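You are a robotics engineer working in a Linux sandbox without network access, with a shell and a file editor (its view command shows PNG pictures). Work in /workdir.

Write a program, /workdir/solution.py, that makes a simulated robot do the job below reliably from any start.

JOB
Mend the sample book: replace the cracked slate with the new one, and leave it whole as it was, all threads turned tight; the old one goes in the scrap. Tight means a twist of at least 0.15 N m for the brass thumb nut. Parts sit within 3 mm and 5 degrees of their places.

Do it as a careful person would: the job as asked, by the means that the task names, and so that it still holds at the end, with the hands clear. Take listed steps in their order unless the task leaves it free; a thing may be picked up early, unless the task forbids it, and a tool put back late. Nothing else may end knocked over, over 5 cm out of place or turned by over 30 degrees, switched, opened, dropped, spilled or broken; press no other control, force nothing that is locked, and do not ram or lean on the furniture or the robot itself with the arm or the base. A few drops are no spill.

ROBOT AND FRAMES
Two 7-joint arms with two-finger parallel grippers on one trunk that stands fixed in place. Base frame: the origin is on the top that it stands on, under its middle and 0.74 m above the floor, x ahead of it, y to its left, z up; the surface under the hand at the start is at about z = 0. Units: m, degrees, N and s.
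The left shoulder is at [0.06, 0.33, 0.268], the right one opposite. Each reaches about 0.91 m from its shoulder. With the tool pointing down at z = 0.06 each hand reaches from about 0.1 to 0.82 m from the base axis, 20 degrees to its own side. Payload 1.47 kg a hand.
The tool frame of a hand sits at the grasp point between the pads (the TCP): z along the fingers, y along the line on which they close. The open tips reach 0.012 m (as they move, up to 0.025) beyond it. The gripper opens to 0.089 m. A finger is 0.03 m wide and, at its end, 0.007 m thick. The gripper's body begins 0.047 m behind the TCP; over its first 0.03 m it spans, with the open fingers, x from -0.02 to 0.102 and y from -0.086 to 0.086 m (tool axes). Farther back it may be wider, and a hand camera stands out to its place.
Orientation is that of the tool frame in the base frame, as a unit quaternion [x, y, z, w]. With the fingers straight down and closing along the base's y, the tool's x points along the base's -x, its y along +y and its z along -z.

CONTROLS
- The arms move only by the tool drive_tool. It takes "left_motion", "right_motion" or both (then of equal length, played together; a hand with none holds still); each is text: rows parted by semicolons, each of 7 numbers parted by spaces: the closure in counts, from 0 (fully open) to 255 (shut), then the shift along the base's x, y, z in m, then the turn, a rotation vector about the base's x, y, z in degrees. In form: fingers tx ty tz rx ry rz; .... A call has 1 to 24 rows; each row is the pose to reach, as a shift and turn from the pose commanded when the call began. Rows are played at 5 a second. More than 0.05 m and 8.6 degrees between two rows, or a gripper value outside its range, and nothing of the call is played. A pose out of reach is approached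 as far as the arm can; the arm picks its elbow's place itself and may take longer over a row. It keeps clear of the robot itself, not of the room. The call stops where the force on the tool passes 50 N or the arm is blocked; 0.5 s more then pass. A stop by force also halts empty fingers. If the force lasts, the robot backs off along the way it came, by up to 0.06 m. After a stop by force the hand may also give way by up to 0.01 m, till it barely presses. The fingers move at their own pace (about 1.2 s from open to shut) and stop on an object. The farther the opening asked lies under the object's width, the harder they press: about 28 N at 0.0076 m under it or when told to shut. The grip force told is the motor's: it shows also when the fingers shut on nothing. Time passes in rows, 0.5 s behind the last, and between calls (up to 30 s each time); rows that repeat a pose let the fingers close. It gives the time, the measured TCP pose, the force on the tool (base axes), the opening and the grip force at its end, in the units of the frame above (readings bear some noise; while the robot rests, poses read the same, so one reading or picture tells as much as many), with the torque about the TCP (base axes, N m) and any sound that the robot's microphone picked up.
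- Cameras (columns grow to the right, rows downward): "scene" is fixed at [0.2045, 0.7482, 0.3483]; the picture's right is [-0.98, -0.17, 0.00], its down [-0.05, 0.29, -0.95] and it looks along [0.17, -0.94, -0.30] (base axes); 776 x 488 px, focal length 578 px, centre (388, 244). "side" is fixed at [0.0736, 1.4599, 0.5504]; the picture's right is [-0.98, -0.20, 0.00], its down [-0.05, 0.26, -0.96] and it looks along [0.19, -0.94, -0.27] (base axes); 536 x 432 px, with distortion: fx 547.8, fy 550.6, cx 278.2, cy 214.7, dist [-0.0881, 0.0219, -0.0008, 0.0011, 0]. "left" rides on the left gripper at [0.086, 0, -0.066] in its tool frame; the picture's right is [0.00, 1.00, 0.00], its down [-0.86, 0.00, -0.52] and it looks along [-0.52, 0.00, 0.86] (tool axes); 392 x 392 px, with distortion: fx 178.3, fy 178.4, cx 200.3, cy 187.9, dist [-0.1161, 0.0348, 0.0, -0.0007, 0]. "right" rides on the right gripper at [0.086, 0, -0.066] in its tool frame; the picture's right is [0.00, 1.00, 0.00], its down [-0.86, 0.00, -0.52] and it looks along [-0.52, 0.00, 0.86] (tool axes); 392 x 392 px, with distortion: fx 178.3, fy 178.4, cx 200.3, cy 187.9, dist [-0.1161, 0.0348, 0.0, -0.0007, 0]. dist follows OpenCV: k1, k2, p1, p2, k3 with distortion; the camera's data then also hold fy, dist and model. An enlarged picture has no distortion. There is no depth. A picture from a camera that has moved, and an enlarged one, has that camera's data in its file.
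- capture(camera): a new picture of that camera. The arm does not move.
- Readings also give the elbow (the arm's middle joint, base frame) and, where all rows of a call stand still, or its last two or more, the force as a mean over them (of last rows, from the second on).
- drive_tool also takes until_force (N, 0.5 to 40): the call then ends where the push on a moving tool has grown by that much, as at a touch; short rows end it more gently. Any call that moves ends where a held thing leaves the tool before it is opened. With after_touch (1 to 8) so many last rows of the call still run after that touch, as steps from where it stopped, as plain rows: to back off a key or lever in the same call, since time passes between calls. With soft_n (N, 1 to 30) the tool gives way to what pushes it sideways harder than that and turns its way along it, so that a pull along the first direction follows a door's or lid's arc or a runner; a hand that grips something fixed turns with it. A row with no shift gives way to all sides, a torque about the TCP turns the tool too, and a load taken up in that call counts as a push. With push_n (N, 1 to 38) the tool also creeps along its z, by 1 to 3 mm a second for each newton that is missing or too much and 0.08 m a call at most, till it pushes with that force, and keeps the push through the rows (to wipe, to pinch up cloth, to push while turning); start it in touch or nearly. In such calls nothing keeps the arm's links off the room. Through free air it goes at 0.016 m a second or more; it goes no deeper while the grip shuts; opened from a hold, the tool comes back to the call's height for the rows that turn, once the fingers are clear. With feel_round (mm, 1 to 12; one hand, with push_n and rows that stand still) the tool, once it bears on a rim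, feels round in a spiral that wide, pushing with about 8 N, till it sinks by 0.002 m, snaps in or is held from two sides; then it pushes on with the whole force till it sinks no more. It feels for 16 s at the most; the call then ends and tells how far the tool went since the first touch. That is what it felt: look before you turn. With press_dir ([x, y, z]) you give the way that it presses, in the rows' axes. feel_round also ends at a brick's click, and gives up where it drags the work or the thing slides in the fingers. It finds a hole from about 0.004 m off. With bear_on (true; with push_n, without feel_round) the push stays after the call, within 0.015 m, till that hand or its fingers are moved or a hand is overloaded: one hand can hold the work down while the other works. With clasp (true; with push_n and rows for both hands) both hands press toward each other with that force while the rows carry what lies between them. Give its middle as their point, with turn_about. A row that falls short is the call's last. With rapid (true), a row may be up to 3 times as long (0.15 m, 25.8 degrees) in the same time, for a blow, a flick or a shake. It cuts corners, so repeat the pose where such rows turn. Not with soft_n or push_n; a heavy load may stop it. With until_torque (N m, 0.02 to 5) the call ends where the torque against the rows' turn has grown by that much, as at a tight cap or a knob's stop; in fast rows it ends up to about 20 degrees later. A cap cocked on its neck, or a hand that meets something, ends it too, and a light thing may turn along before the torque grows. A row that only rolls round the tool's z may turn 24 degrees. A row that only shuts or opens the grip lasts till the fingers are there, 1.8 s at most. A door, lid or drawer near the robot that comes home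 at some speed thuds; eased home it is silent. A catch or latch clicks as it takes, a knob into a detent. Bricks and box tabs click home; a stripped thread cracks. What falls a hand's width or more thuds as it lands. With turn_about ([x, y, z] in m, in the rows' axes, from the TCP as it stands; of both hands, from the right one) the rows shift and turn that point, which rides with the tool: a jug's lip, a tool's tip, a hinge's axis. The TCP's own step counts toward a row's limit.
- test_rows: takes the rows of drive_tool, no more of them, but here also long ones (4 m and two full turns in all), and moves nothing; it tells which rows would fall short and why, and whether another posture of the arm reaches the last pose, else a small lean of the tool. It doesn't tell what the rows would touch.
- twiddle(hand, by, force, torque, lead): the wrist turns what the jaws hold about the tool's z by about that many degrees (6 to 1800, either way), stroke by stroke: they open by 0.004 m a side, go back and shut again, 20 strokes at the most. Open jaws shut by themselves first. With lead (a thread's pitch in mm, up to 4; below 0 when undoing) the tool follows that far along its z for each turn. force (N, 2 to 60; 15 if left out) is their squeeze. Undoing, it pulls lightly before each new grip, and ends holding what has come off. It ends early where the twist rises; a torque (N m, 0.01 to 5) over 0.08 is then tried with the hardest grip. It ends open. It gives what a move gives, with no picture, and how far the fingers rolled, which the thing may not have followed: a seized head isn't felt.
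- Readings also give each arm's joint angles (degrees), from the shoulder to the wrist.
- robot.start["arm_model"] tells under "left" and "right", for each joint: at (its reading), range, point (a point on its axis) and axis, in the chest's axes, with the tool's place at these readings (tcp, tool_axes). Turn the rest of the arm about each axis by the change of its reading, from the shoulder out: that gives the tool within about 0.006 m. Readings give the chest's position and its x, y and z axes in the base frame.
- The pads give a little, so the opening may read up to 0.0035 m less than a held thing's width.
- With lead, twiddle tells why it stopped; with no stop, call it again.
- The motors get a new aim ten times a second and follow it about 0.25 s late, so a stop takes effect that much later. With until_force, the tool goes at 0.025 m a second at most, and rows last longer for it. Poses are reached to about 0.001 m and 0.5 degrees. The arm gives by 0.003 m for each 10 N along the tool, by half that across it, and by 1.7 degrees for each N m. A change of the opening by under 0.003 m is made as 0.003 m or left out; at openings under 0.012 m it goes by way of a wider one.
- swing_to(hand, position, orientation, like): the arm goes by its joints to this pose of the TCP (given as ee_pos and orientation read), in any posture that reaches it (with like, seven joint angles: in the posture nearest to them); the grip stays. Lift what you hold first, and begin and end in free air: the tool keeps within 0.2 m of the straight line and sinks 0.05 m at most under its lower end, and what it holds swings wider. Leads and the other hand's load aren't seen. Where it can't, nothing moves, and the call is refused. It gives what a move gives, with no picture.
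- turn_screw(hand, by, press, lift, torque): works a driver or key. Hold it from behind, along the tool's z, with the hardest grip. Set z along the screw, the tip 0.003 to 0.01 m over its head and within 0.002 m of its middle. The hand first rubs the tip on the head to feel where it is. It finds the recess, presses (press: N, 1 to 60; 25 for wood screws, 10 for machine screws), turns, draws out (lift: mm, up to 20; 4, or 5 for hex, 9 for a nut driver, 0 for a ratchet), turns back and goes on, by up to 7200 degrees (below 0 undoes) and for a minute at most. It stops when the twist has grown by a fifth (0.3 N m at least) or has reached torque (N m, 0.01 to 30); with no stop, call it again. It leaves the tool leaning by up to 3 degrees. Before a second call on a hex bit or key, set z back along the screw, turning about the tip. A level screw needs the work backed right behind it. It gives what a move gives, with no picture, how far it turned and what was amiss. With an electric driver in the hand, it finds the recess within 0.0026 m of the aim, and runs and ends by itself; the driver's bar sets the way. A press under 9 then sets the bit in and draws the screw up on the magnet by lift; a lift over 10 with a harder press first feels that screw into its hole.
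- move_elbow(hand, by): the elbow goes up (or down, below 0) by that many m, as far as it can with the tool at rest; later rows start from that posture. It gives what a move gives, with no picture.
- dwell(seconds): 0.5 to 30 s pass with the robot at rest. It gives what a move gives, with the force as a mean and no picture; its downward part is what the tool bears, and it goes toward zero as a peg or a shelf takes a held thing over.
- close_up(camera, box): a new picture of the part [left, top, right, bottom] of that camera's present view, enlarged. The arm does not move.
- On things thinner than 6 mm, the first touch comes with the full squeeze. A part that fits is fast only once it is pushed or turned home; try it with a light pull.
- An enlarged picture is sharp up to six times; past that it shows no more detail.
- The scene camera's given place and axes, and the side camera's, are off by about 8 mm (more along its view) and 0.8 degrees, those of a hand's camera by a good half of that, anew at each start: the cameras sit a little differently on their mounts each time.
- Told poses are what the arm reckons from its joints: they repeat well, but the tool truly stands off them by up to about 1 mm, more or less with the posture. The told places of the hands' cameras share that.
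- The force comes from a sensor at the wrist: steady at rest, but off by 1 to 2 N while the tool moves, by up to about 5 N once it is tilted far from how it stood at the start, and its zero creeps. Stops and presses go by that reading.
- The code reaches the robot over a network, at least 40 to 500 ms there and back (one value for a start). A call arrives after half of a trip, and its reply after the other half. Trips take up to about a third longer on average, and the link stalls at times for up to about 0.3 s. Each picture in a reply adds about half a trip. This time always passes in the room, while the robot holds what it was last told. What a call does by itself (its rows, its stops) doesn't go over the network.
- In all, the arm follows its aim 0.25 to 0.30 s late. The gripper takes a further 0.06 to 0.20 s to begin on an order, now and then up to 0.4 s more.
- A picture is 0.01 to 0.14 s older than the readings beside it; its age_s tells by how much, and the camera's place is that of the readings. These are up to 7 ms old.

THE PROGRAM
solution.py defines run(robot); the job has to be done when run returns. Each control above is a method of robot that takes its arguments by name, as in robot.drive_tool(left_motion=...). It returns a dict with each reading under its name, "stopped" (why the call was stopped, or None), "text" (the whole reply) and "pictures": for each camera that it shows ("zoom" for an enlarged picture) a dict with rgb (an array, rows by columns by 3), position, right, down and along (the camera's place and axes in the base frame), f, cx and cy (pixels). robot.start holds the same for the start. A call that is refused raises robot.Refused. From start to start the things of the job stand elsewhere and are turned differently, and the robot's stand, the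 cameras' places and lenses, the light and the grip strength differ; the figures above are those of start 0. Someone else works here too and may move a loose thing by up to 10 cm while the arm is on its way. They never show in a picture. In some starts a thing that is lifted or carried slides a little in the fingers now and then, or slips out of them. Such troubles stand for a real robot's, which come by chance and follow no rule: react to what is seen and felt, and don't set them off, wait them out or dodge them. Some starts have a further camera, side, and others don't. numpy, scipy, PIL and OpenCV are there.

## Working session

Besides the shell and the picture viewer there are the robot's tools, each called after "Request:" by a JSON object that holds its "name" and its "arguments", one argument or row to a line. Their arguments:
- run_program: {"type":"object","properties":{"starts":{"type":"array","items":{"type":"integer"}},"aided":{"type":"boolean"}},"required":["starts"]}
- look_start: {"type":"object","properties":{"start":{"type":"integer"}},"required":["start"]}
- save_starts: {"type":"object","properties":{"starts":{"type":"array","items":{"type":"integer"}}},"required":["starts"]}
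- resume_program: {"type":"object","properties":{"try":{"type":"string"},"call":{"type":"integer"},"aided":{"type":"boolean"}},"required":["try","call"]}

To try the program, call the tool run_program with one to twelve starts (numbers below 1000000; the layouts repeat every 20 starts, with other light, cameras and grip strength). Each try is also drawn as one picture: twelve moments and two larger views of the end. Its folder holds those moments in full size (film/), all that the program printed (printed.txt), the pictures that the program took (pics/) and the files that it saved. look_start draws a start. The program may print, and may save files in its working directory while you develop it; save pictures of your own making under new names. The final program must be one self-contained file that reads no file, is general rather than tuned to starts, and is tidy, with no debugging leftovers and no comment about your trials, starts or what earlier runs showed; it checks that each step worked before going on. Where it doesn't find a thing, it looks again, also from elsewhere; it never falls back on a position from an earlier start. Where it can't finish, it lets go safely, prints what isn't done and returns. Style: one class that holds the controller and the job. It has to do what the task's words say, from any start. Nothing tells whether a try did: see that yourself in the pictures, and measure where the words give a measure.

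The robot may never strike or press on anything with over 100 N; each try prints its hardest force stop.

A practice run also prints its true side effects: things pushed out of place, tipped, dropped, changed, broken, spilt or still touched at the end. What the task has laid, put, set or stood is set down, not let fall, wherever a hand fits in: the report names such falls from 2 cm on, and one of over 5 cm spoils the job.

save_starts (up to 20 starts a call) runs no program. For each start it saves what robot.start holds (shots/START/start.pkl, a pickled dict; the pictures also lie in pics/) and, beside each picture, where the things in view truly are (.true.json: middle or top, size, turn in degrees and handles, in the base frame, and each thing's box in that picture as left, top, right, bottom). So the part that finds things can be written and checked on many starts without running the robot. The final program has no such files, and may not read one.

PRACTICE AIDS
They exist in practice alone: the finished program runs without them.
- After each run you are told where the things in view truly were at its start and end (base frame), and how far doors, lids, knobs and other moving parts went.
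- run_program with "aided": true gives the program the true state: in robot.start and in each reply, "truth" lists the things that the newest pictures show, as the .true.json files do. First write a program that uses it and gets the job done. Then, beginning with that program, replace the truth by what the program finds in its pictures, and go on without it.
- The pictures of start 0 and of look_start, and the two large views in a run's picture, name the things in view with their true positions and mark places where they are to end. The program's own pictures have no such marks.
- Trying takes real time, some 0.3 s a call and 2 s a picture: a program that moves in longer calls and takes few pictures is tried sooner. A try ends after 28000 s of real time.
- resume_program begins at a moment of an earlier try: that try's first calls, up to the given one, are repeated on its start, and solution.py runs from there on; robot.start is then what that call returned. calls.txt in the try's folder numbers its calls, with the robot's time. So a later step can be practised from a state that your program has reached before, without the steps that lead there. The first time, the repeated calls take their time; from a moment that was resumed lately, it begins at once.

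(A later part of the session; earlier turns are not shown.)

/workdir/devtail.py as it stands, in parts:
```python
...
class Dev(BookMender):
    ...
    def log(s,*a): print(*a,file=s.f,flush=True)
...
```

Request:
{"name": "run_program", "arguments": {
  "starts": [15],
  "aided": true
}}

```text
start 15: the program ran to its end; ended at 353 s after 206 calls; force stops 0; side effects: none; picture: runs/016_start15/film.png
truly, at the start (base frame, m): sample book back middle [0.244, -0.09, 0.039], turned -81.0 degrees; cork sample middle [0.244, -0.09, 0.021], turned -81.0 degrees; brick sample middle [0.244, -0.09, 0.031], turned -81.0 degrees; new slate middle [0.41, -0.192, 0.005], turned 154.0 degrees; oak sample middle [0.244, -0.09, 0.051], turned -81.0 degrees; sample book cover middle [0.244, -0.09, 0.061], turned -81.0 degrees; brass thumb nut middle [0.235, -0.03, 0.073], turned -81.0 degrees; cracked slate middle [0.244, -0.09, 0.041], turned -81.0 degrees; scrap top [0.42, 0.108, 0.004], turned -106.0 degrees; scrap tray middle [0.42, 0.108, 0.013], turned -106.0 degrees; sample book leaflet middle [0.669, -0.11, 0.133], turned -100.0 degrees
truly, at the end (base frame, m): sample book back middle [0.244, -0.09, 0.039], turned -81.0 degrees; cork sample middle [0.244, -0.09, 0.021], turned -81.0 degrees; brick sample middle [0.244, -0.09, 0.031], turned -81.0 degrees; new slate middle [0.244, -0.091, 0.041], turned -81.0 degrees; oak sample middle [0.32, -0.331, 0.005], turned -70.0 degrees; sample book cover middle [0.239, 0.152, 0.005], turned -80.0 degrees; brass thumb nut middle [0.16, 0.061, 0.007], turned 3.0 degrees; cracked slate middle [0.419, 0.108, 0.009], turned -106.0 degrees; scrap top [0.42, 0.108, 0.004], turned -106.0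 degrees; sample book leaflet middle [0.669, -0.11, 0.133], turned -100.0 degrees
Traceback (most recent call last):
  File "solution.py", line 1164, in run
    try: d.run()
         ~~~~~^^
  File "solution.py", line 1102, in run
    self.mend()
    ~~~~~~~~~^^
  File "solution.py", line 1093, in mend
    self.bring(plate, self.in_book, self.thread_plate)
    ~~~~~~~~~~^^^^^^^^^^^^^^^^^^^^^^^^^^^^^^^^^^^^^^^^
  File "solution.py", line 1052, in bring
    self.attempt(step, tries=9)
    ~~~~~~~~~~~~^^^^^^^^^^^^^^^
  File "solution.py", line 1034, in attempt
    if step() is not False:
       ~~~~^^
  File "solution.py", line 1048, in step
    self.pick(thing)
    ~~~~~~~~~^^^^^^^
  File "solution.py", line 810, in pick
    in_book = thing in self.stack
              ^^^^^^^^^^^^^^^^^^^
ValueError: The truth value of an array with more than one element is ambiguous. Use a.any() or a.all()
calls 206 time 352.7
```

```bash
cd /workdir; wc -l main.py; cut -c1-215 runs/016_start15/log.txt | awk 'NR<=88'
```

```text
1109 main.py
1 2s rise<mend l (452.8 95.0 380.0 y-179.89 t-0.00,0.00) F [-0.1, -0.5, -0.2] M [0.08, -0.02, -0.01] w88.9 q [28, -3, 3, 96, 0, 88, -149] 
2 3s rise<mend r (421.6 -299.1 380.7 y-179.77 t-0.11,-0.23) F [0.2, 0.0, 0.0] M [0.0, 0.02, -0.01] w88.9 q [69, -34, -44, 112, -23, 94, -152] 
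3 7s swing<rest_arm l (257.1 364.5 520.1 y10.21 t-0.02,0.23) F [-0.1, -0.3, 0.3] M [0.04, -0.01, 0.0] w88.9 q [-10, -38, 0, 98, 0, 119, 0] 
4 11s swing<survey r (360.1 -170.0 439.7 y-0.14 t9.93,-0.24) F [-0.1, -0.2, -0.3] M [0.02, -0.02, -0.01] w88.9 q [34, -30, -1, 112, -6, 89, 32] 
   fit 1 cover (242.1 -95.8 64.2 y-80.62 t0.79,-0.01) guess (243.0 -95.0 66.0 y-80.00 t0.00,0.00) truth [0.244, -0.09, 0.061] -81.0 0
   fit 2 new slate (408.5 -197.9 9.3 y154.21 t-0.26,0.39) guess (408.0 -197.0 10.0 y156.00 t0.00,0.00) truth [0.41, -0.192, 0.005] 154.0 0
   fit 3 scrap tray (416.6 105.7 17.8 y74.58 t-0.00,-0.00) guess (417.0 97.0 26.0 y76.00 t0.00,0.00) truth [0.42, 0.108, 0.013] -106.0 0
9 20s travel<survey r (359.8 100.5 439.7 y0.24 t10.05,0.13) F [-0.2, -0.2, -0.4] M [0.03, -0.04, -0.01] w88.9 q [44, 9, 18, 72, -12, 94, 60] 
11 25s travel<survey r (359.8 -449.6 440.2 y0.14 t10.16,0.24) F [0.0, 0.1, -0.5] M [-0.02, -0.01, -0.02] w88.9 q [25, -42, -28, 114, -19, 93, -1] 
13 30s travel<calibrate r (208.6 -73.3 180.1 y-15.06 t-0.05,0.47) F [0.1, 0.2, 0.0] M [-0.03, 0.02, -0.01] w88.9 q [35, -34, 24, 153, 15, 60, 62] 
   fit 4 cover (240.3 -90.4 66.1 y-80.54 t0.49,0.01) guess (242.1 -95.8 66.0 y-80.62 t-0.00,0.00) truth [0.244, -0.09, 0.061] -81.0 0
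15 32s travel<calibrate r (278.6 -130.0 180.7 y17.49 t0.13,-0.10) F [0.0, 0.1, -0.1] M [-0.01, 0.01, -0.02] w88.9 q [34, -32, 8, 154, 5, 58, 21] 
   fit 5 cover (240.8 -93.5 65.0 y-80.52 t0.48,0.06) guess (242.1 -95.8 66.0 y-80.62 t-0.00,0.00) truth [0.244, -0.09, 0.061] -81.0 0
17 36s travel<calibrate r (200.0 -68.2 179.8 y87.08 t0.17,0.48) F [0.0, 0.1, 0.0] M [-0.02, 0.0, -0.02] w88.9 q [56, -32, 6, 154, 4, 58, -28] 
   fit 6 cover (245.3 -93.7 67.1 y-80.54 t0.05,0.56) guess (242.1 -95.8 66.0 y-80.62 t-0.00,0.00) truth [0.244, -0.09, 0.061] -81.0 0
19 38s travel<calibrate r (272.0 -122.5 180.2 y119.49 t0.00,0.00) F [0.1, 0.1, 0.0] M [0.0, 0.02, -0.01] w88.9 q [56, -32, -11, 154, -7, 58, -69] 
   fit 7 cover (246.9 -94.0 65.9 y-80.51 t0.13,0.19) guess (242.1 -95.8 66.0 y-80.62 t-0.00,0.00) truth [0.244, -0.09, 0.061] -81.0 0
   mount [ 2.6 -3.7 -2.6] [-0.15 -1.07  0.13] (244.3 -90.8 66.0 y-81.15 t0.00,0.00)
21 41s travel<locate r (244.6 -90.5 140.3 y98.76 t-0.17,0.15) F [-0.1, 0.0, -0.1] M [0.0, -0.02, -0.01] w88.9 q [56, -26, -3, 157, -2, 49, -45] 
   fit 8 cover (244.6 -90.6 66.6 y-81.15 t0.35,-0.17) guess (244.3 -90.8 66.0 y-81.15 t0.00,0.00) truth [0.244, -0.09, 0.061] -81.0 0
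23 44s travel<locate r (235.4 -30.8 140.3 y59.75 t-0.13,0.45) F [0.0, 0.2, 0.1] M [-0.02, -0.01, -0.01] w88.9 q [51, -16, 8, 149, 3, 47, -2] 
   fit 9 thumb nut (235.4 -31.5 80.5 y-81.15 t0.00,-0.00) guess (235.3 -31.3 80.6 y-81.15 t0.00,0.00) truth [0.235, -0.03, 0.073] -81.0 0
25 47s travel<unscrew r (235.8 -31.3 140.2 y-15.17 t-0.08,0.24) F [0.0, 0.0, 0.0] M [0.0, 0.0, -0.01] w88.9 q [40, -17, 20, 149, 8, 48, 69] 
26 49s set_opening<lower_open_hand r (235.8 -31.3 140.2 y-15.06 t-0.08,0.24) F [0.0, 0.1, 0.1] M [-0.01, 0.04, -0.01] w43.7 q [40, -17, 20, 149, 8, 48, 69] 
27 50s lower_open_hand<unscrew r (235.3 -31.8 123.9 y-15.06 t-0.07,0.36) F [0.0, 0.1, 0.2] M [-0.02, 0.0, -0.01] w43.7 q [40, -15, 20, 150, 7, 44, 69] 
28 52s lower_open_hand<unscrew r (235.2 -31.9 93.6 y-15.06 t-0.07,0.36) F [0.0, 0.3, 0.1] M [-0.05, 0.0, 0.0] w43.7 q [39, -10, 21, 152, 6, 38, 70] 
29 53s unscrew<open_book r (235.3 -31.8 93.9 y-15.06 t-0.08,0.24) F [0.1, 0.1, 0.1] M [-0.02, 0.0, 0.0] w43.7 q [39, -11, 21, 152, 6, 38, 70] 
30 55s set_opening<close_on r (235.4 -30.9 94.3 y-15.06 t-0.08,0.24) F [0.4, 0.8, 0.1] M [0.02, 0.0, 0.04] w28.1 q [39, -10, 21, 152, 6, 38, 70] 
31 56s roll<unscrew r (235.4 -30.9 94.3 y-5.50 t-0.10,0.23) F [1.5, 4.0, -3.5] M [-0.03, 0.07, -0.05] w28.1 q [40, -10, 20, 152, 6, 38, 61] 
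32 59s roll<unscrew r (234.4 -30.5 94.9 y134.82 t0.04,0.11) F [-1.5, 3.1, -2.7] M [0.07, 0.19, -0.02] w27.7 q [54, -10, 6, 153, 2, 38, -76] 
33 60s set_opening<unscrew r (234.4 -30.5 94.8 y134.97 t0.11,-0.04) F [0.1, 0.1, -0.2] M [0.02, 0.01, -0.01] w44.1 q [54, -10, 6, 153, 2, 38, -77] 
34 63s unscrew<open_book r (234.9 -31.3 95.1 y-15.17 t0.13,0.10) F [-0.0, -0.0, -0.2] M [0.02, 0.01, -0.01] w44.1 q [36, -11, 24, 152, 7, 38, 69] 
35 65s set_opening<close_on r (235.1 -30.9 95.2 y-15.17 t0.11,-0.02) F [0.3, 1.1, -0.1] M [0.03, -0.01, 0.0] w29.6 q [36, -11, 24, 152, 7, 38, 69] 
36 66s roll<unscrew r (235.1 -30.8 95.2 y-5.62 t0.11,-0.01) F [0.7, 2.1, -2.0] M [0.05, -0.01, -0.03] w29.6 q [37, -11, 23, 152, 7, 38, 60] 
37 68s roll<unscrew r (234.6 -30.7 95.6 y135.23 t0.15,0.06) F [-1.3, 2.5, -2.9] M [0.05, 0.07, -0.02] w29.6 q [52, -10, 8, 153, 3, 38, -78] 
38 70s set_opening<unscrew r (234.6 -30.7 95.6 y135.44 t0.19,0.17) F [0.0, -0.0, -0.2] M [-0.01, 0.01, -0.01] w43.7 q [52, -10, 8, 153, 3, 38, -78] 
39 73s unscrew<open_book r (234.9 -31.2 95.6 y-15.29 t0.13,0.10) F [0.1, 0.0, -0.2] M [-0.01, -0.01, -0.01] w43.7 q [34, -12, 27, 152, 8, 38, 69] 
40 74s set_opening<close_on r (235.0 -31.0 95.6 y-15.29 t0.23,-0.03) F [0.0, 0.6, -0.0] M [0.01, 0.02, -0.02] w29.6 q [34, -12, 27, 152, 8, 38, 69] 
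41 75s roll<unscrew r (235.1 -30.9 95.6 y-5.50 t-0.10,0.23) F [1.0, 1.3, -1.7] M [0.04, -0.03, -0.03] w29.6 q [35, -11, 26, 152, 8, 38, 59] 
42 78s roll<unscrew r (234.6 -30.8 96.1 y135.33 t0.00,0.00) F [-1.6, 2.2, -2.1] M [0.06, 0.05, -0.03] w29.6 q [50, -11, 11, 152, 3, 38, -78] 
43 80s set_opening<unscrew r (235.3 -31.5 97.3 y134.82 t0.00,0.00) F [-0.4, 0.5, -1.1] M [-0.02, 0.02, -0.02] w43.7 q [49, -11, 10, 152, 3, 38, -78] 
44 82s unscrew<open_book r (235.4 -31.9 95.7 y-15.29 t0.11,-0.02) F [-0.0, 0.1, -0.2] M [-0.02, -0.01, -0.01] w43.7 q [35, -11, 25, 152, 8, 38, 69] 
45 84s set_opening<close_on r (235.5 -31.6 95.8 y-15.17 t0.10,-0.13) F [0.2, 0.6, -0.0] M [0.01, -0.02, 0.0] w27.7 q [35, -11, 25, 152, 8, 38, 69] 
46 85s roll<unscrew r (235.6 -31.4 95.8 y-5.27 t-0.11,0.01) F [1.4, 2.0, -2.3] M [0.01, 0.04, -0.03] w27.7 q [36, -11, 24, 152, 8, 38, 59] 
47 88s roll<unscrew r (234.5 -30.5 96.2 y135.08 t0.04,0.11) F [-1.3, 2.7, -2.4] M [0.05, -0.08, -0.01] w27.7 q [51, -11, 9, 153, 3, 38, -77] 
48 89s set_opening<unscrew r (235.0 -31.2 97.4 y134.61 t0.04,0.11) F [-0.2, 0.8, -0.8] M [-0.02, 0.04, 0.0] w44.1 q [50, -11, 9, 153, 3, 38, -77] 
49 92s unscrew<open_book r (235.0 -31.9 96.7 y-15.29 t0.02,0.11) F [0.1, 0.0, -0.3] M [0.0, 0.02, -0.01] w44.1 q [33, -12, 28, 152, 9, 38, 68] 
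50 93s set_opening<close_on r (235.2 -31.6 96.8 y-15.29 t0.00,0.00) F [0.3, 0.6, -0.2] M [0.05, -0.01, 0.0] w29.6 q [33, -12, 28, 152, 9, 38, 68] 
51 94s roll<unscrew r (235.2 -31.6 96.8 y-5.39 t0.00,0.00) F [1.2, 2.2, -3.0] M [-0.01, 0.05, -0.04] w29.6 q [34, -12, 27, 152, 8, 38, 59] 
52 97s roll<unscrew r (235.0 -31.1 97.2 y134.72 t0.04,0.11) F [0.4, 0.4, -3.0] M [0.04, -0.01, 0.01] w29.6 q [49, -11, 11, 152, 3, 38, -77] 
53 98s set_opening<unscrew r (234.6 -31.3 98.3 y134.72 t0.04,0.11) F [0.1, -0.0, -0.9] M [0.04, 0.05, -0.01] w43.7 q [49, -11, 11, 152, 3, 38, -78] 
54 101s unscrew<open_book r (235.3 -31.3 96.8 y-15.40 t0.02,0.11) F [0.0, 0.1, -0.2] M [-0.03, -0.01, -0.01] w43.7 q [35, -11, 25, 152, 8, 38, 69] 
55 102s set_opening<close_on r (235.2 -31.4 96.8 y-15.40 t0.02,0.11) F [-0.1, -0.2, 0.1] M [-0.01, 0.0, 0.0] w29.6 q [35, -11, 25, 152, 8, 38, 69] 
56 103s roll<unscrew r (235.2 -31.3 96.8 y-5.39 t0.01,0.11) F [0.7, 1.0, -2.8] M [0.02, 0.0, -0.01] w29.6 q [36, -11, 24, 152, 7, 38, 60] 
57 106s roll<unscrew r (234.8 -31.3 97.3 y134.72 t0.15,0.06) F [0.1, 0.4, -3.0] M [0.01, -0.01, 0.02] w29.6 q [51, -11, 9, 153, 3, 38, -77] 
58 107s set_opening<unscrew r (235.4 -31.8 98.3 y134.72 t0.15,0.06) F [-0.2, 0.2, -1.1] M [-0.02, -0.07, -0.01] w43.7 q [51, -11, 9, 153, 3, 38, -78] 
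59 110s unscrew<open_book r (235.2 -31.1 97.4 y-15.06 t0.24,0.08) F [0.2, -0.1, -0.2] M [-0.03, 0.04, -0.01] w43.7 q [33, -12, 28, 152, 8, 39, 68] 
60 112s set_opening<close_on r (235.1 -31.4 97.3 y-15.17 t0.26,0.20) F [0.0, -0.5, 0.0] M [-0.04, 0.05, -0.01] w27.7 q [33, -12, 28, 152, 8, 39, 69] 
61 113s roll<unscrew r (235.1 -31.4 97.3 y-5.16 t0.12,0.22) F [0.7, 0.5, -3.1] M [0.01, -0.02, -0.03] w27.7 q [34, -12, 26, 152, 8, 39, 59] 
62 115s roll<unscrew r (234.8 -31.3 97.8 y134.46 t0.00,0.00) F [0.3, 0.4, -3.0] M [0.03, -0.02, 0.02] w27.7 q [49, -11, 11, 152, 3, 38, -77] 
63 117s set_opening<unscrew r (234.8 -31.3 98.7 y134.46 t0.00,0.00) F [0.2, 0.2, -1.5] M [-0.03, -0.01, 0.0] w44.1 q [49, -11, 11, 152, 3, 38, -77] 
64 120s unscrew<open_book r (235.3 -31.5 98.2 y-15.40 t0.11,-0.02) F [0.1, -0.1, -0.1] M [0.01, 0.0, -0.01] w44.1 q [36, -12, 25, 152, 8, 39, 69] 
65 122s set_opening<close_on r (235.3 -31.4 98.2 y-15.40 t0.11,-0.02) F [0.1, 0.0, -0.1] M [0.02, -0.02, -0.01] w29.6 q [36, -12, 25, 152, 8, 39, 69] 
66 122s roll<unscrew r (235.3 -31.4 98.3 y-5.27 t0.11,-0.01) F [0.6, 1.3, -2.6] M [0.0, -0.01, -0.01] w29.6 q [37, -12, 24, 152, 7, 39, 59] 
67 125s roll<unscrew r (234.7 -31.1 98.7 y134.97 t0.11,-0.04) F [-1.9, 2.4, -2.8] M [0.04, 0.05, -0.03] w29.6 q [52, -11, 8, 152, 3, 38, -77] 
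68 127s set_opening<unscrew r (234.7 -31.1 98.6 y135.08 t0.11,-0.04) F [-0.0, 0.1, -0.2] M [-0.01, 0.03, -0.02] w43.7 q [52, -11, 8, 152, 3, 38, -78] 
69 130s unscrew<open_book r (235.2 -31.8 98.0 y-15.06 t0.02,0.11) F [0.1, 0.1, -0.1] M [-0.01, -0.01, 0.0] w43.7 q [33, -12, 27, 152, 8, 39, 68] 
70 131s set_opening<close_on r (235.3 -31.6 98.1 y-15.06 t0.11,-0.02) F [0.1, 0.6, -0.1] M [0.01, 0.01, -0.01] w29.6 q [33, -12, 27, 152, 9, 39, 68] 
71 132s roll<unscrew r (235.3 -31.5 98.1 y-5.39 t0.11,-0.01) F [1.1, 1.4, -2.5] M [0.0, 0.0, -0.01] w29.6 q [34, -12, 26, 152, 8, 39, 59] 
72 135s roll<unscrew r (234.7 -31.4 98.5 y134.97 t0.30,0.12) F [-2.0, 2.6, -3.4] M [0.0, 0.05, -0.02] w29.6 q [50, -11, 10, 152, 4, 38, -78] 
73 136s set_opening<unscrew r (234.7 -31.4 98.4 y135.23 t0.30,0.12) F [0.0, -0.2, -0.3] M [-0.01, 0.05, -0.01] w43.7 q [50, -11, 10, 153, 3, 38, -78] 
74 139s unscrew<open_book r (235.3 -31.5 98.9 y-15.29 t0.13,0.10) F [0.1, 0.1, -0.3] M [0.0, -0.01, 0.0] w43.7 q [31, -12, 29, 152, 9, 39, 68] 
75 141s set_opening<close_on r (235.3 -31.5 98.9 y-15.29 t0.13,0.10) F [-0.1, -0.1, -0.0] M [-0.01, 0.0, -0.01] w27.7 q [31, -12, 29, 152, 9, 39, 68] 
76 142s roll<unscrew r (235.3 -31.5 98.9 y-5.39 t0.23,0.10) F [0.8, 0.9, -2.9] M [0.01, -0.01, -0.01] w27.7 q [32, -12, 28, 152, 9, 39, 58] 
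77 144s roll<unscrew r (234.7 -31.3 99.5 y134.97 t0.11,-0.04) F [-2.2, 2.4, -2.7] M [0.0, 0.01, -0.02] w27.7 q [48, -11, 12, 152, 4, 39, -78] 
78 146s set_opening<unscrew r (234.7 -31.3 99.4 y135.23 t0.15,0.06) F [-0.0, 0.0, -0.1] M [-0.03, 0.04, -0.01] w44.1 q [48, -11, 12, 152, 4, 38, -78] 
79 149s unscrew<open_book r (235.7 -31.1 99.0 y-15.40 t0.02,0.11) F [0.1, 0.1, -0.2] M [-0.01, 0.0, -0.01] w44.1 q [30, -12, 31, 152, 10, 39, 68] 
80 151s set_opening<close_on r (235.5 -31.5 98.9 y-15.29 t0.03,0.23) F [-0.3, -0.9, 0.2] M [-0.03, -0.03, 0.0] w29.6 q [30, -12, 31, 152, 10, 39, 68] 
81 152s roll<unscrew r (235.3 -31.5 98.9 y-5.16 t0.01,0.23) F [0.5, 1.5, -5.9] M [-0.01, -0.01, -0.01] w29.6 q [31, -12, 29, 152, 9, 39, 58] 
82 154s roll<unscrew r (235.2 -31.3 99.4 y134.82 t0.19,0.17) F [-0.7, 2.7, -6.1] M [0.0, 0.06, -0.02] w29.6 q [48, -11, 12, 152, 4, 38, -78] 
83 156s set_opening<unscrew r (235.2 -31.3 99.3 y134.97 t0.19,0.17) F [0.1, -0.1, -0.3] M [-0.01, 0.05, -0.01] w44.1 q [48, -11, 12, 152, 4, 38, -78] 
84 159s unscrew<open_book r (235.0 -31.5 99.6 y-15.06 t0.14,0.21) F [0.1, 0.2, -0.1] M [-0.04, 0.03, -0.01] w44.1 q [29, -13, 32, 152, 10, 39, 67] 
85 161s set_opening<close_on r (235.1 -31.4 99.6 y-15.06 t0.13,0.10) F [0.1, 0.5, 0.1] M [-0.03, -0.01, -0.02] w29.6 q [29, -13, 32, 152, 10, 39, 67] 
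86 162s roll<unscrew r (235.0 -31.4 99.6 y-5.16 t0.12,0.11) F [0.8, 1.5, -2.8] M [-0.02, 0.03, -0.02] w29.6 q [30, -13, 30, 152, 10, 39, 58] 
87 164s roll<unscrew r (235.1 -31.7 100.1 y134.72 t0.00,0.00) F [-0.4, -0.5, -3.8] M [0.0, -0.01, 0.02] w29.6 q [47, -11, 13, 152, 4, 39, -78] 
88 166s set_opening<unscrew r (235.4 -31.2 101.8 y134.72 t-0.06,0.15) F [0.0, 0.0, -0.8] M [-0.03, 0.02, 0.0] w43.7 q [47, -12, 13, 152, 4, 39, -78] 
89 168s unscrew<open_book r (235.2 -31.2 100.6 y-15.17 t0.00,0.00) F [0.2, 0.1, 0.0] M [-0.01, 0.03, -0.01] w43.7 q [28, -13, 32, 152, 11, 40, 66] 
90 170s set_opening<close_on r (235.1 -31.5 100.4 y-15.17 t0.02,0.11) F [-0.1, -0.5, 0.4] M [-0.08, 0.05, -0.02] w27.7 q [28, -13, 32, 152, 11, 40, 66] 
```

```bash
cd /workdir; cat > lg.sh <<'E'
#!/bin/bash
# lg.sh run from to
awk -v a=$2 -v b=$3 '/^[0-9]/{n=$1} n>=a && n<=b' runs/$1/log.txt | sed -E 's/ q \[[^]]*\]//; s/ guess \([^)]*\)//; s/, /,/g' | cut -c1-${4:-190}
E
chmod +x lg.sh; ./lg.sh 016_start15 100 206
```

```text
100 189s set_opening<close_on r (235.1 -31.3 101.3 y-15.29 t-0.10,0.13) F [0.1,0.5,0.1] M [-0.05,0.0,-0.02] w29.6 
101 190s roll<unscrew r (235.0 -31.5 101.3 y-5.27 t-0.11,0.12) F [0.7,1.2,-2.8] M [-0.02,0.03,-0.03] w29.6 
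102 193s roll<unscrew r (235.0 -31.1 102.3 y134.82 t-0.06,0.15) F [-0.1,0.2,-0.6] M [-0.07,0.04,-0.01] w29.6 
103 196s unscrew<open_book r (234.9 -31.1 110.7 y134.72 t-0.06,0.15) F [0.1,0.1,-0.5] M [-0.04,0.03,-0.01] w29.6 
104 196s rise<unscrew r (235.0 -31.4 140.4 y134.72 t-0.06,0.15) F [0.0,0.4,-0.7] M [-0.07,0.0,-0.01] w29.6 
105 198s travel<lay_down r (159.8 60.3 140.3 y130.20 t0.10,0.21) F [0.1,0.1,-0.6] M [-0.03,0.02,-0.01] w29.6 
   fit 10 thumb nut (160.4 60.1 126.9 y130.20 t0.16,-0.06) truth [0.16,0.06,0.119] 3.0 0
   in hand True (-0.5 -0.3 -13.4 y-0.00 t0.06,0.15)
107 200s lay_down<lay_aside r (159.4 60.1 87.5 y130.20 t0.10,0.21) F [0.0,0.3,-0.8] M [-0.05,0.0,-0.01] w29.6 
108 203s lay_down<lay_aside r (159.5 60.3 39.1 y130.20 t0.05,0.10) F [-0.2,0.3,-0.7] M [-0.05,-0.01,0.0] w29.6 
109 205s lay_down<lay_aside r (159.8 60.5 28.2 y130.20 t0.10,0.21) F [0.2,0.3,0.1] M [-0.07,0.05,-0.01] w29.6 {'stopped': "stopped in row 9 (right hand): the force on the tool changed by as 
110 207s set_opening<let_go r (159.8 60.5 28.1 y130.20 t0.10,0.21) F [0.2,0.2,-0.0] M [-0.06,0.05,-0.01] w43.7 
111 208s let_go<lay_down r (159.8 60.1 54.0 y130.20 t0.10,0.21) F [0.2,0.3,-0.1] M [-0.06,0.05,-0.01] w43.7 
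112 210s rise<let_go r (159.6 60.8 140.7 y130.20 t0.14,0.31) F [0.0,0.3,0.0] M [-0.05,0.01,-0.01] w43.7 
113 213s travel<locate r (160.1 60.4 139.8 y75.62 t-0.07,0.09) F [0.0,0.2,-0.1] M [-0.04,0.01,-0.01] w43.7 
   fit 11 thumb nut (160.4 59.9 14.5 y130.20 t0.00,0.00) truth [0.16,0.061,0.007] 3.0 0
115 215s travel<locate r (244.5 -91.2 140.0 y98.92 t0.15,0.17) F [0.1,0.2,0.0] M [-0.05,0.04,-0.01] w43.7 
   fit 12 cover (244.7 -91.0 66.7 y-81.18 t0.36,-0.51) truth [0.244,-0.09,0.061] -81.0 0
   fit 13 cover (244.7 -90.8 66.7 y-81.18 t0.40,-0.47) truth [0.244,-0.09,0.061] -81.0 0
118 217s set_opening<lower_open_hand r (244.4 -90.9 140.0 y98.92 t0.15,0.17) F [0.1,0.2,-0.1] M [-0.04,0.04,-0.02] w65.5 
119 218s lower_open_hand<pick r (244.0 -91.1 111.5 y98.92 t-0.01,0.16) F [-0.1,0.2,0.1] M [-0.04,-0.01,0.0] w65.5 
120 220s lower_open_hand<pick r (244.6 -91.6 81.2 y98.92 t0.15,0.17) F [0.3,0.1,0.2] M [-0.04,0.05,-0.01] w65.5 
121 222s set_opening<close_on r (244.6 -91.5 81.4 y98.92 t0.15,0.17) F [0.2,0.1,0.1] M [-0.05,0.05,-0.01] w49.9 
122 223s pick<step r (244.7 -91.3 83.1 y98.92 t0.15,0.17) F [0.0,0.0,-1.0] M [-0.04,0.03,-0.02] w49.9 
123 225s pick<step r (245.0 -90.8 112.6 y98.92 t0.15,0.17) F [-0.1,0.0,-0.8] M [-0.02,0.0,-0.01] w49.9 
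124 226s rise<pick r (244.4 -91.7 139.7 y98.92 t-0.01,0.16) F [0.0,0.2,-0.7] M [-0.05,0.03,-0.01] w49.9 
125 229s travel<lay_down r (239.1 149.9 139.4 y100.39 t-0.19,0.31) F [0.1,0.1,-0.6] M [-0.03,0.03,-0.01] w49.9 
   fit 14 cover (240.1 150.6 124.5 y-79.88 t0.63,-0.29) truth [0.239,0.151,0.119] -80.0 0
   in hand True (0.6 -1.0 -14.9 y179.74 t0.44,-0.60)
127 231s lay_down<lay_aside r (238.9 149.6 84.7 y100.39 t0.10,0.66) F [0.0,0.0,-0.4] M [-0.02,0.01,-0.01] w49.9 
128 233s lay_down<lay_aside r (238.4 149.1 36.1 y100.39 t0.01,0.73) F [0.0,0.1,-0.6] M [-0.02,0.01,-0.01] w49.9 
129 236s lay_down<lay_aside r (238.9 150.0 25.5 y100.39 t0.01,0.73) F [-0.2,-0.2,0.7] M [-0.11,0.05,-0.02] w49.9 {'stopped': "stopped in row 11 (right hand): the force on the tool changed by
130 238s set_opening<let_go r (238.9 150.0 25.4 y100.39 t0.01,0.73) F [-0.1,0.3,0.0] M [-0.06,-0.01,-0.01] w65.9 
131 239s let_go<lay_down r (238.8 149.1 49.8 y100.39 t0.01,0.73) F [0.1,0.2,-0.4] M [-0.03,0.02,-0.01] w65.9 
132 241s rise<let_go r (238.9 149.1 139.7 y100.39 t0.32,0.92) F [-0.1,0.0,-0.4] M [-0.02,0.0,-0.02] w65.9 
   fit 15 cover (239.2 150.6 10.4 y-79.88 t0.38,-0.66) truth [0.239,0.152,0.005] -80.0 0
134 244s travel<locate r (244.6 -91.5 139.4 y98.92 t0.24,0.10) F [-0.1,0.5,-0.3] M [-0.08,0.0,-0.01] w65.9 
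   fit 16 sample (244.5 -91.0 56.6 y-81.20 t0.33,-0.48) 
   fit 17 sample (244.6 -90.9 56.7 y-81.20 t0.34,-0.32) 
137 245s set_opening<lower_open_hand r (244.6 -91.1 139.6 y98.92 t0.24,0.10) F [-0.1,0.2,-0.1] M [-0.04,-0.01,-0.01] w65.9 
138 247s lower_open_hand<pick r (244.4 -91.5 101.2 y98.92 t0.16,0.01) F [-0.2,0.1,0.2] M [-0.02,-0.02,-0.02] w65.9 
139 248s lower_open_hand<pick r (244.4 -90.8 71.3 y98.92 t0.24,0.10) F [0.0,0.1,0.2] M [-0.04,0.01,-0.01] w65.9 
140 251s set_opening<close_on r (244.5 -90.7 71.4 y98.92 t0.31,0.19) F [-0.3,-0.3,1.4] M [-0.04,0.04,-0.01] w49.9 
141 252s pick<step r (244.3 -91.1 72.9 y98.92 t0.31,0.19) F [-0.2,0.1,-0.2] M [-0.02,-0.03,-0.01] w49.9 
142 254s pick<step r (244.4 -91.4 111.9 y98.92 t0.24,0.10) F [-0.2,0.2,-0.8] M [-0.04,-0.02,-0.01] w49.9 
143 255s rise<pick r (244.7 -91.6 139.4 y98.92 t0.24,0.10) F [0.2,0.1,-1.1] M [-0.02,0.02,-0.01] w49.9 
144 258s travel<lay_down r (319.6 -331.1 140.2 y110.11 t0.36,0.31) F [-0.2,0.1,-0.6] M [-0.03,-0.01,-0.01] w49.9 
   fit 18 sample (319.9 -330.1 125.4 y-70.14 t0.26,-0.23) 
   in hand True (0.7 -0.6 -14.8 y179.75 t0.62,-0.53)
146 259s lay_down<lay_aside r (320.1 -331.8 84.7 y110.12 t1.03,0.68) F [-0.1,0.3,-0.6] M [-0.05,0.0,-0.01] w49.9 
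147 262s lay_down<lay_aside r (319.7 -331.9 36.5 y110.12 t1.03,0.68) F [-0.3,0.0,-0.5] M [-0.02,-0.04,-0.01] w49.9 
148 264s lay_down<lay_aside r (320.2 -331.8 26.4 y110.11 t0.81,0.55) F [0.1,-0.2,0.3] M [-0.11,0.02,0.0] w49.9 {'stopped': "stopped in row 9 (right hand): the force on the tool changed by as
149 266s set_opening<let_go r (320.2 -331.7 26.4 y110.11 t0.81,0.55) F [0.1,-0.0,-0.0] M [-0.01,0.01,-0.01] w65.9 
150 267s let_go<lay_down r (319.4 -331.8 51.6 y110.11 t0.78,0.71) F [0.1,-0.3,-0.3] M [0.03,0.03,-0.02] w65.9 
151 269s rise<let_go r (319.7 -331.2 140.6 y110.11 t0.78,0.71) F [-0.3,0.1,-0.2] M [-0.03,-0.03,-0.02] w65.9 
152 270s travel<locate r (320.6 -330.6 140.4 y110.11 t-0.03,0.16) F [0.2,0.2,0.1] M [-0.04,0.04,-0.02] w65.9 
   fit 19 sample (320.2 -332.0 10.1 y-70.11 t0.55,-0.67) 
154 273s travel<locate r (243.7 -90.4 139.6 y99.08 t0.07,0.09) F [0.0,-0.1,-0.2] M [0.0,0.0,-0.01] w65.9 
   fit 20 sample (244.7 -91.1 46.3 y-81.19 t0.34,-0.31) 
   fit 21 cracked slate (244.7 -91.2 46.2 y-81.19 t0.35,-0.35) truth [0.244,-0.09,0.041] -81.0 0
157 275s set_opening<lower_open_hand r (243.8 -90.6 139.7 y99.08 t0.24,0.10) F [0.1,0.0,-0.3] M [-0.02,0.03,-0.02] w65.9 
158 276s lower_open_hand<pick r (244.5 -91.3 90.9 y99.08 t0.16,0.01) F [0.2,0.2,0.0] M [-0.04,0.04,-0.02] w65.9 
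159 278s lower_open_hand<pick r (244.1 -91.6 60.8 y99.08 t0.16,0.01) F [0.1,0.1,-0.1] M [-0.02,0.02,-0.01] w65.9 
160 280s set_opening<close_on r (244.1 -91.6 61.0 y99.08 t0.24,0.10) F [0.1,0.2,0.1] M [-0.02,0.02,-0.01] w49.9 
161 281s pick<step r (244.0 -91.8 62.3 y99.08 t0.16,0.01) F [0.0,0.3,-2.2] M [-0.06,0.02,-0.01] w49.9 
162 284s pick<step r (244.4 -91.5 113.0 y99.08 t0.24,0.10) F [0.1,0.2,-2.4] M [-0.04,0.02,-0.02] w49.9 
163 285s rise<pick r (243.9 -91.5 140.4 y99.08 t0.16,0.01) F [-0.1,0.1,-2.3] M [-0.03,0.0,-0.01] w49.9 
164 287s travel<locate_past_load r (288.5 115.4 140.1 y74.89 t-0.07,0.09) F [-0.2,0.1,-2.5] M [-0.02,-0.01,-0.02] w49.9 
   fit 22 scrap tray (420.3 106.9 25.5 y73.67 t-0.00,0.00) truth [0.42,0.108,0.013] -106.0 0
166 290s travel<lay_down r (419.5 106.4 139.8 y73.74 t0.14,-0.18) F [0.0,0.2,-2.2] M [-0.04,0.01,-0.02] w49.9 
   fit 23 cracked slate (421.2 107.2 125.8 y-106.35 t0.37,-0.72) truth [0.42,0.108,0.121] -106.0 0
   in hand True (1.2 -1.4 -14.0 y179.91 t0.50,-0.54)
168 291s lay_down<scrap_plate r (418.6 106.4 88.5 y73.74 t0.32,0.53) F [-0.1,0.3,-2.4] M [-0.05,-0.01,-0.01] w49.9 
169 294s lay_down<scrap_plate r (418.4 106.3 39.5 y73.74 t0.32,0.53) F [-0.1,0.1,-2.4] M [-0.03,0.0,-0.02] w49.9 
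170 297s lay_down<scrap_plate r (418.8 106.5 28.7 y73.74 t0.32,0.53) F [-0.2,0.2,-1.9] M [-0.12,0.03,-0.02] w49.9 {'stopped': "stopped in row 11 (right hand): the force on the tool changed b
171 298s set_opening<let_go r (419.0 106.7 28.9 y73.74 t0.32,0.53) F [-0.1,0.3,-0.6] M [-0.05,-0.01,-0.02] w66.3 
172 300s let_go<lay_down r (419.0 106.3 53.9 y73.74 t0.32,0.53) F [0.0,0.2,-0.2] M [-0.04,0.0,-0.02] w66.3 
173 301s rise<let_go r (418.5 106.3 139.9 y73.74 t0.57,0.57) F [-0.1,0.2,-0.3] M [-0.05,0.0,-0.02] w66.3 
174 302s travel<locate r (420.5 106.9 139.9 y73.74 t0.39,-0.14) F [0.1,0.2,-0.3] M [-0.04,0.01,-0.02] w66.3 
   fit 24 cracked slate (419.6 107.0 14.1 y-106.42 t0.30,-0.41) truth [0.419,0.108,0.009] -106.0 0
176 307s travel<locate r (408.0 -198.0 139.8 y-25.65 t0.31,-0.19) F [0.2,0.2,-0.2] M [-0.05,0.03,-0.02] w66.3 
   fit 25 new slate (410.5 -193.4 10.6 y153.76 t-0.27,-0.38) truth [0.41,-0.192,0.005] 154.0 0
178 308s set_opening<lower_open_hand r (408.1 -197.7 139.9 y-25.54 t0.42,-0.21) F [0.1,0.3,-0.1] M [-0.03,0.01,-0.01] w66.3 
179 310s lower_open_hand<pick r (409.9 -192.7 54.0 y-26.02 t0.11,-0.03) F [0.0,0.2,0.2] M [-0.04,0.0,-0.02] w66.3 
180 312s lower_open_hand<pick r (410.3 -193.7 24.7 y-26.13 t0.22,-0.05) F [0.2,0.2,0.2] M [-0.06,0.04,-0.01] w66.3 
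181 314s set_opening<close_on r (410.6 -193.6 25.1 y-26.02 t0.34,-0.08) F [0.1,0.0,0.6] M [-0.11,-0.08,0.02] w49.9 
182 315s pick<step r (410.2 -193.5 25.0 y-26.02 t0.22,-0.05) F [0.3,0.0,-1.4] M [-0.02,0.04,-0.01] w49.9 
183 316s pick<step r (410.4 -193.6 34.8 y-26.02 t0.22,-0.05) F [0.0,0.2,-2.4] M [-0.04,0.0,-0.01] w49.9 
184 318s rise<pick r (410.1 -193.5 139.9 y-26.13 t0.22,-0.05) F [0.0,0.4,-2.6] M [-0.08,0.0,-0.02] w49.9 
185 323s travel<locate_past_load r (337.8 -102.1 139.9 y98.76 t0.16,0.01) F [0.2,0.0,-2.5] M [-0.02,0.04,-0.02] w49.9 
   fit 26 sample (244.3 -91.2 36.6 y-81.04 t-0.02,-0.12) 
187 325s travel<line_up r (244.5 -91.2 114.7 y99.24 t0.66,-0.11) F [-0.1,0.4,-2.5] M [-0.08,-0.02,-0.01] w49.9 
   fit 27 new slate (245.3 -92.4 100.9 y-81.05 t-0.17,-0.39) truth [0.244,-0.092,0.095] -81.0 0
   in hand True (-1.5 -0.6 -13.8 y179.70 t0.49,-0.28)
   probe (243.4 -89.9 60.0 y99.26 t0.48,0.28) 43.8..38.6
189 327s probe<probe r (243.6 -90.2 103.9 y99.25 t1.04,0.17) F [0.0,0.3,-2.4] M [-0.04,0.0,-0.01] w49.9 
190 329s probe<probe r (243.7 -90.2 102.4 y99.25 t1.04,0.17) F [0.1,0.3,-2.4] M [-0.08,0.0,-0.01] w49.9 
191 330s probe<probe r (243.8 -90.2 101.6 y99.25 t0.88,0.15) F [0.1,0.3,-2.4] M [-0.06,0.0,-0.01] w49.9 
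192 332s probe<probe r (243.7 -90.2 100.0 y99.25 t1.04,0.17) F [0.2,0.2,-2.3] M [-0.04,0.02,0.0] w49.9 
193 334s probe<probe r (243.7 -90.3 98.6 y99.25 t0.88,0.15) F [0.2,0.3,-2.4] M [-0.05,-0.01,-0.01] w49.9 
   ->38.6 None
   probe (243.4 -89.9 60.0 y99.26 t0.48,0.28) 30.6..25.4
194 335s probe<probe r (243.7 -90.0 90.7 y99.25 t1.04,0.17) F [0.0,0.5,-2.3] M [-0.03,-0.01,-0.01] w49.9 
195 337s probe<probe r (243.7 -90.0 89.1 y99.25 t1.04,0.17) F [0.2,0.3,-2.3] M [-0.02,0.05,-0.01] w49.9 
196 338s probe<probe r (243.6 -90.0 87.9 y99.25 t1.04,0.17) F [0.3,0.5,-2.2] M [-0.02,0.05,-0.02] w49.9 
197 340s probe<probe r (243.6 -90.1 87.2 y99.25 t1.04,0.17) F [0.4,0.6,-2.3] M [-0.05,0.02,-0.03] w49.9 
198 342s probe<probe r (243.7 -90.0 85.2 y99.25 t1.04,0.17) F [0.5,0.7,-2.4] M [-0.03,0.02,-0.02] w49.9 
   ->25.4 None
199 344s thread_plate<step r (243.7 -89.8 64.2 y99.25 t1.04,0.17) F [0.1,0.7,-2.3] M [-0.02,-0.03,-0.03] w49.9 
200 346s thread_plate<step r (243.7 -89.9 61.8 y99.08 t0.56,0.13) F [0.5,0.9,-2.5] M [-0.07,0.01,-0.04] w49.9 {'stopped': "stopped in row 5 (right hand): the force on the tool changed by as 
201 347s set_opening<let_go r (243.7 -89.9 61.8 y99.08 t0.56,0.13) F [0.2,0.3,-0.4] M [-0.08,0.0,-0.01] w66.3 
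202 349s let_go<thread_plate r (243.6 -90.0 87.1 y99.08 t0.63,0.21) F [0.3,0.3,0.1] M [-0.05,0.03,-0.02] w66.3 
203 350s rise<let_go r (243.6 -89.8 139.6 y99.08 t0.63,0.21) F [-0.2,0.2,0.0] M [-0.04,-0.03,-0.01] w66.3 
   fit 28 new slate (244.4 -91.5 46.3 y-81.14 t0.43,-0.33) truth [0.244,-0.091,0.041] -81.0 0
205 353s travel<locate r (319.6 -332.1 139.6 y110.11 t0.07,0.09) F [0.1,0.3,-0.1] M [-0.06,0.01,-0.01] w66.3 
   fit 29 sample (320.3 -332.2 10.2 y-70.13 t0.52,-0.38) 
```

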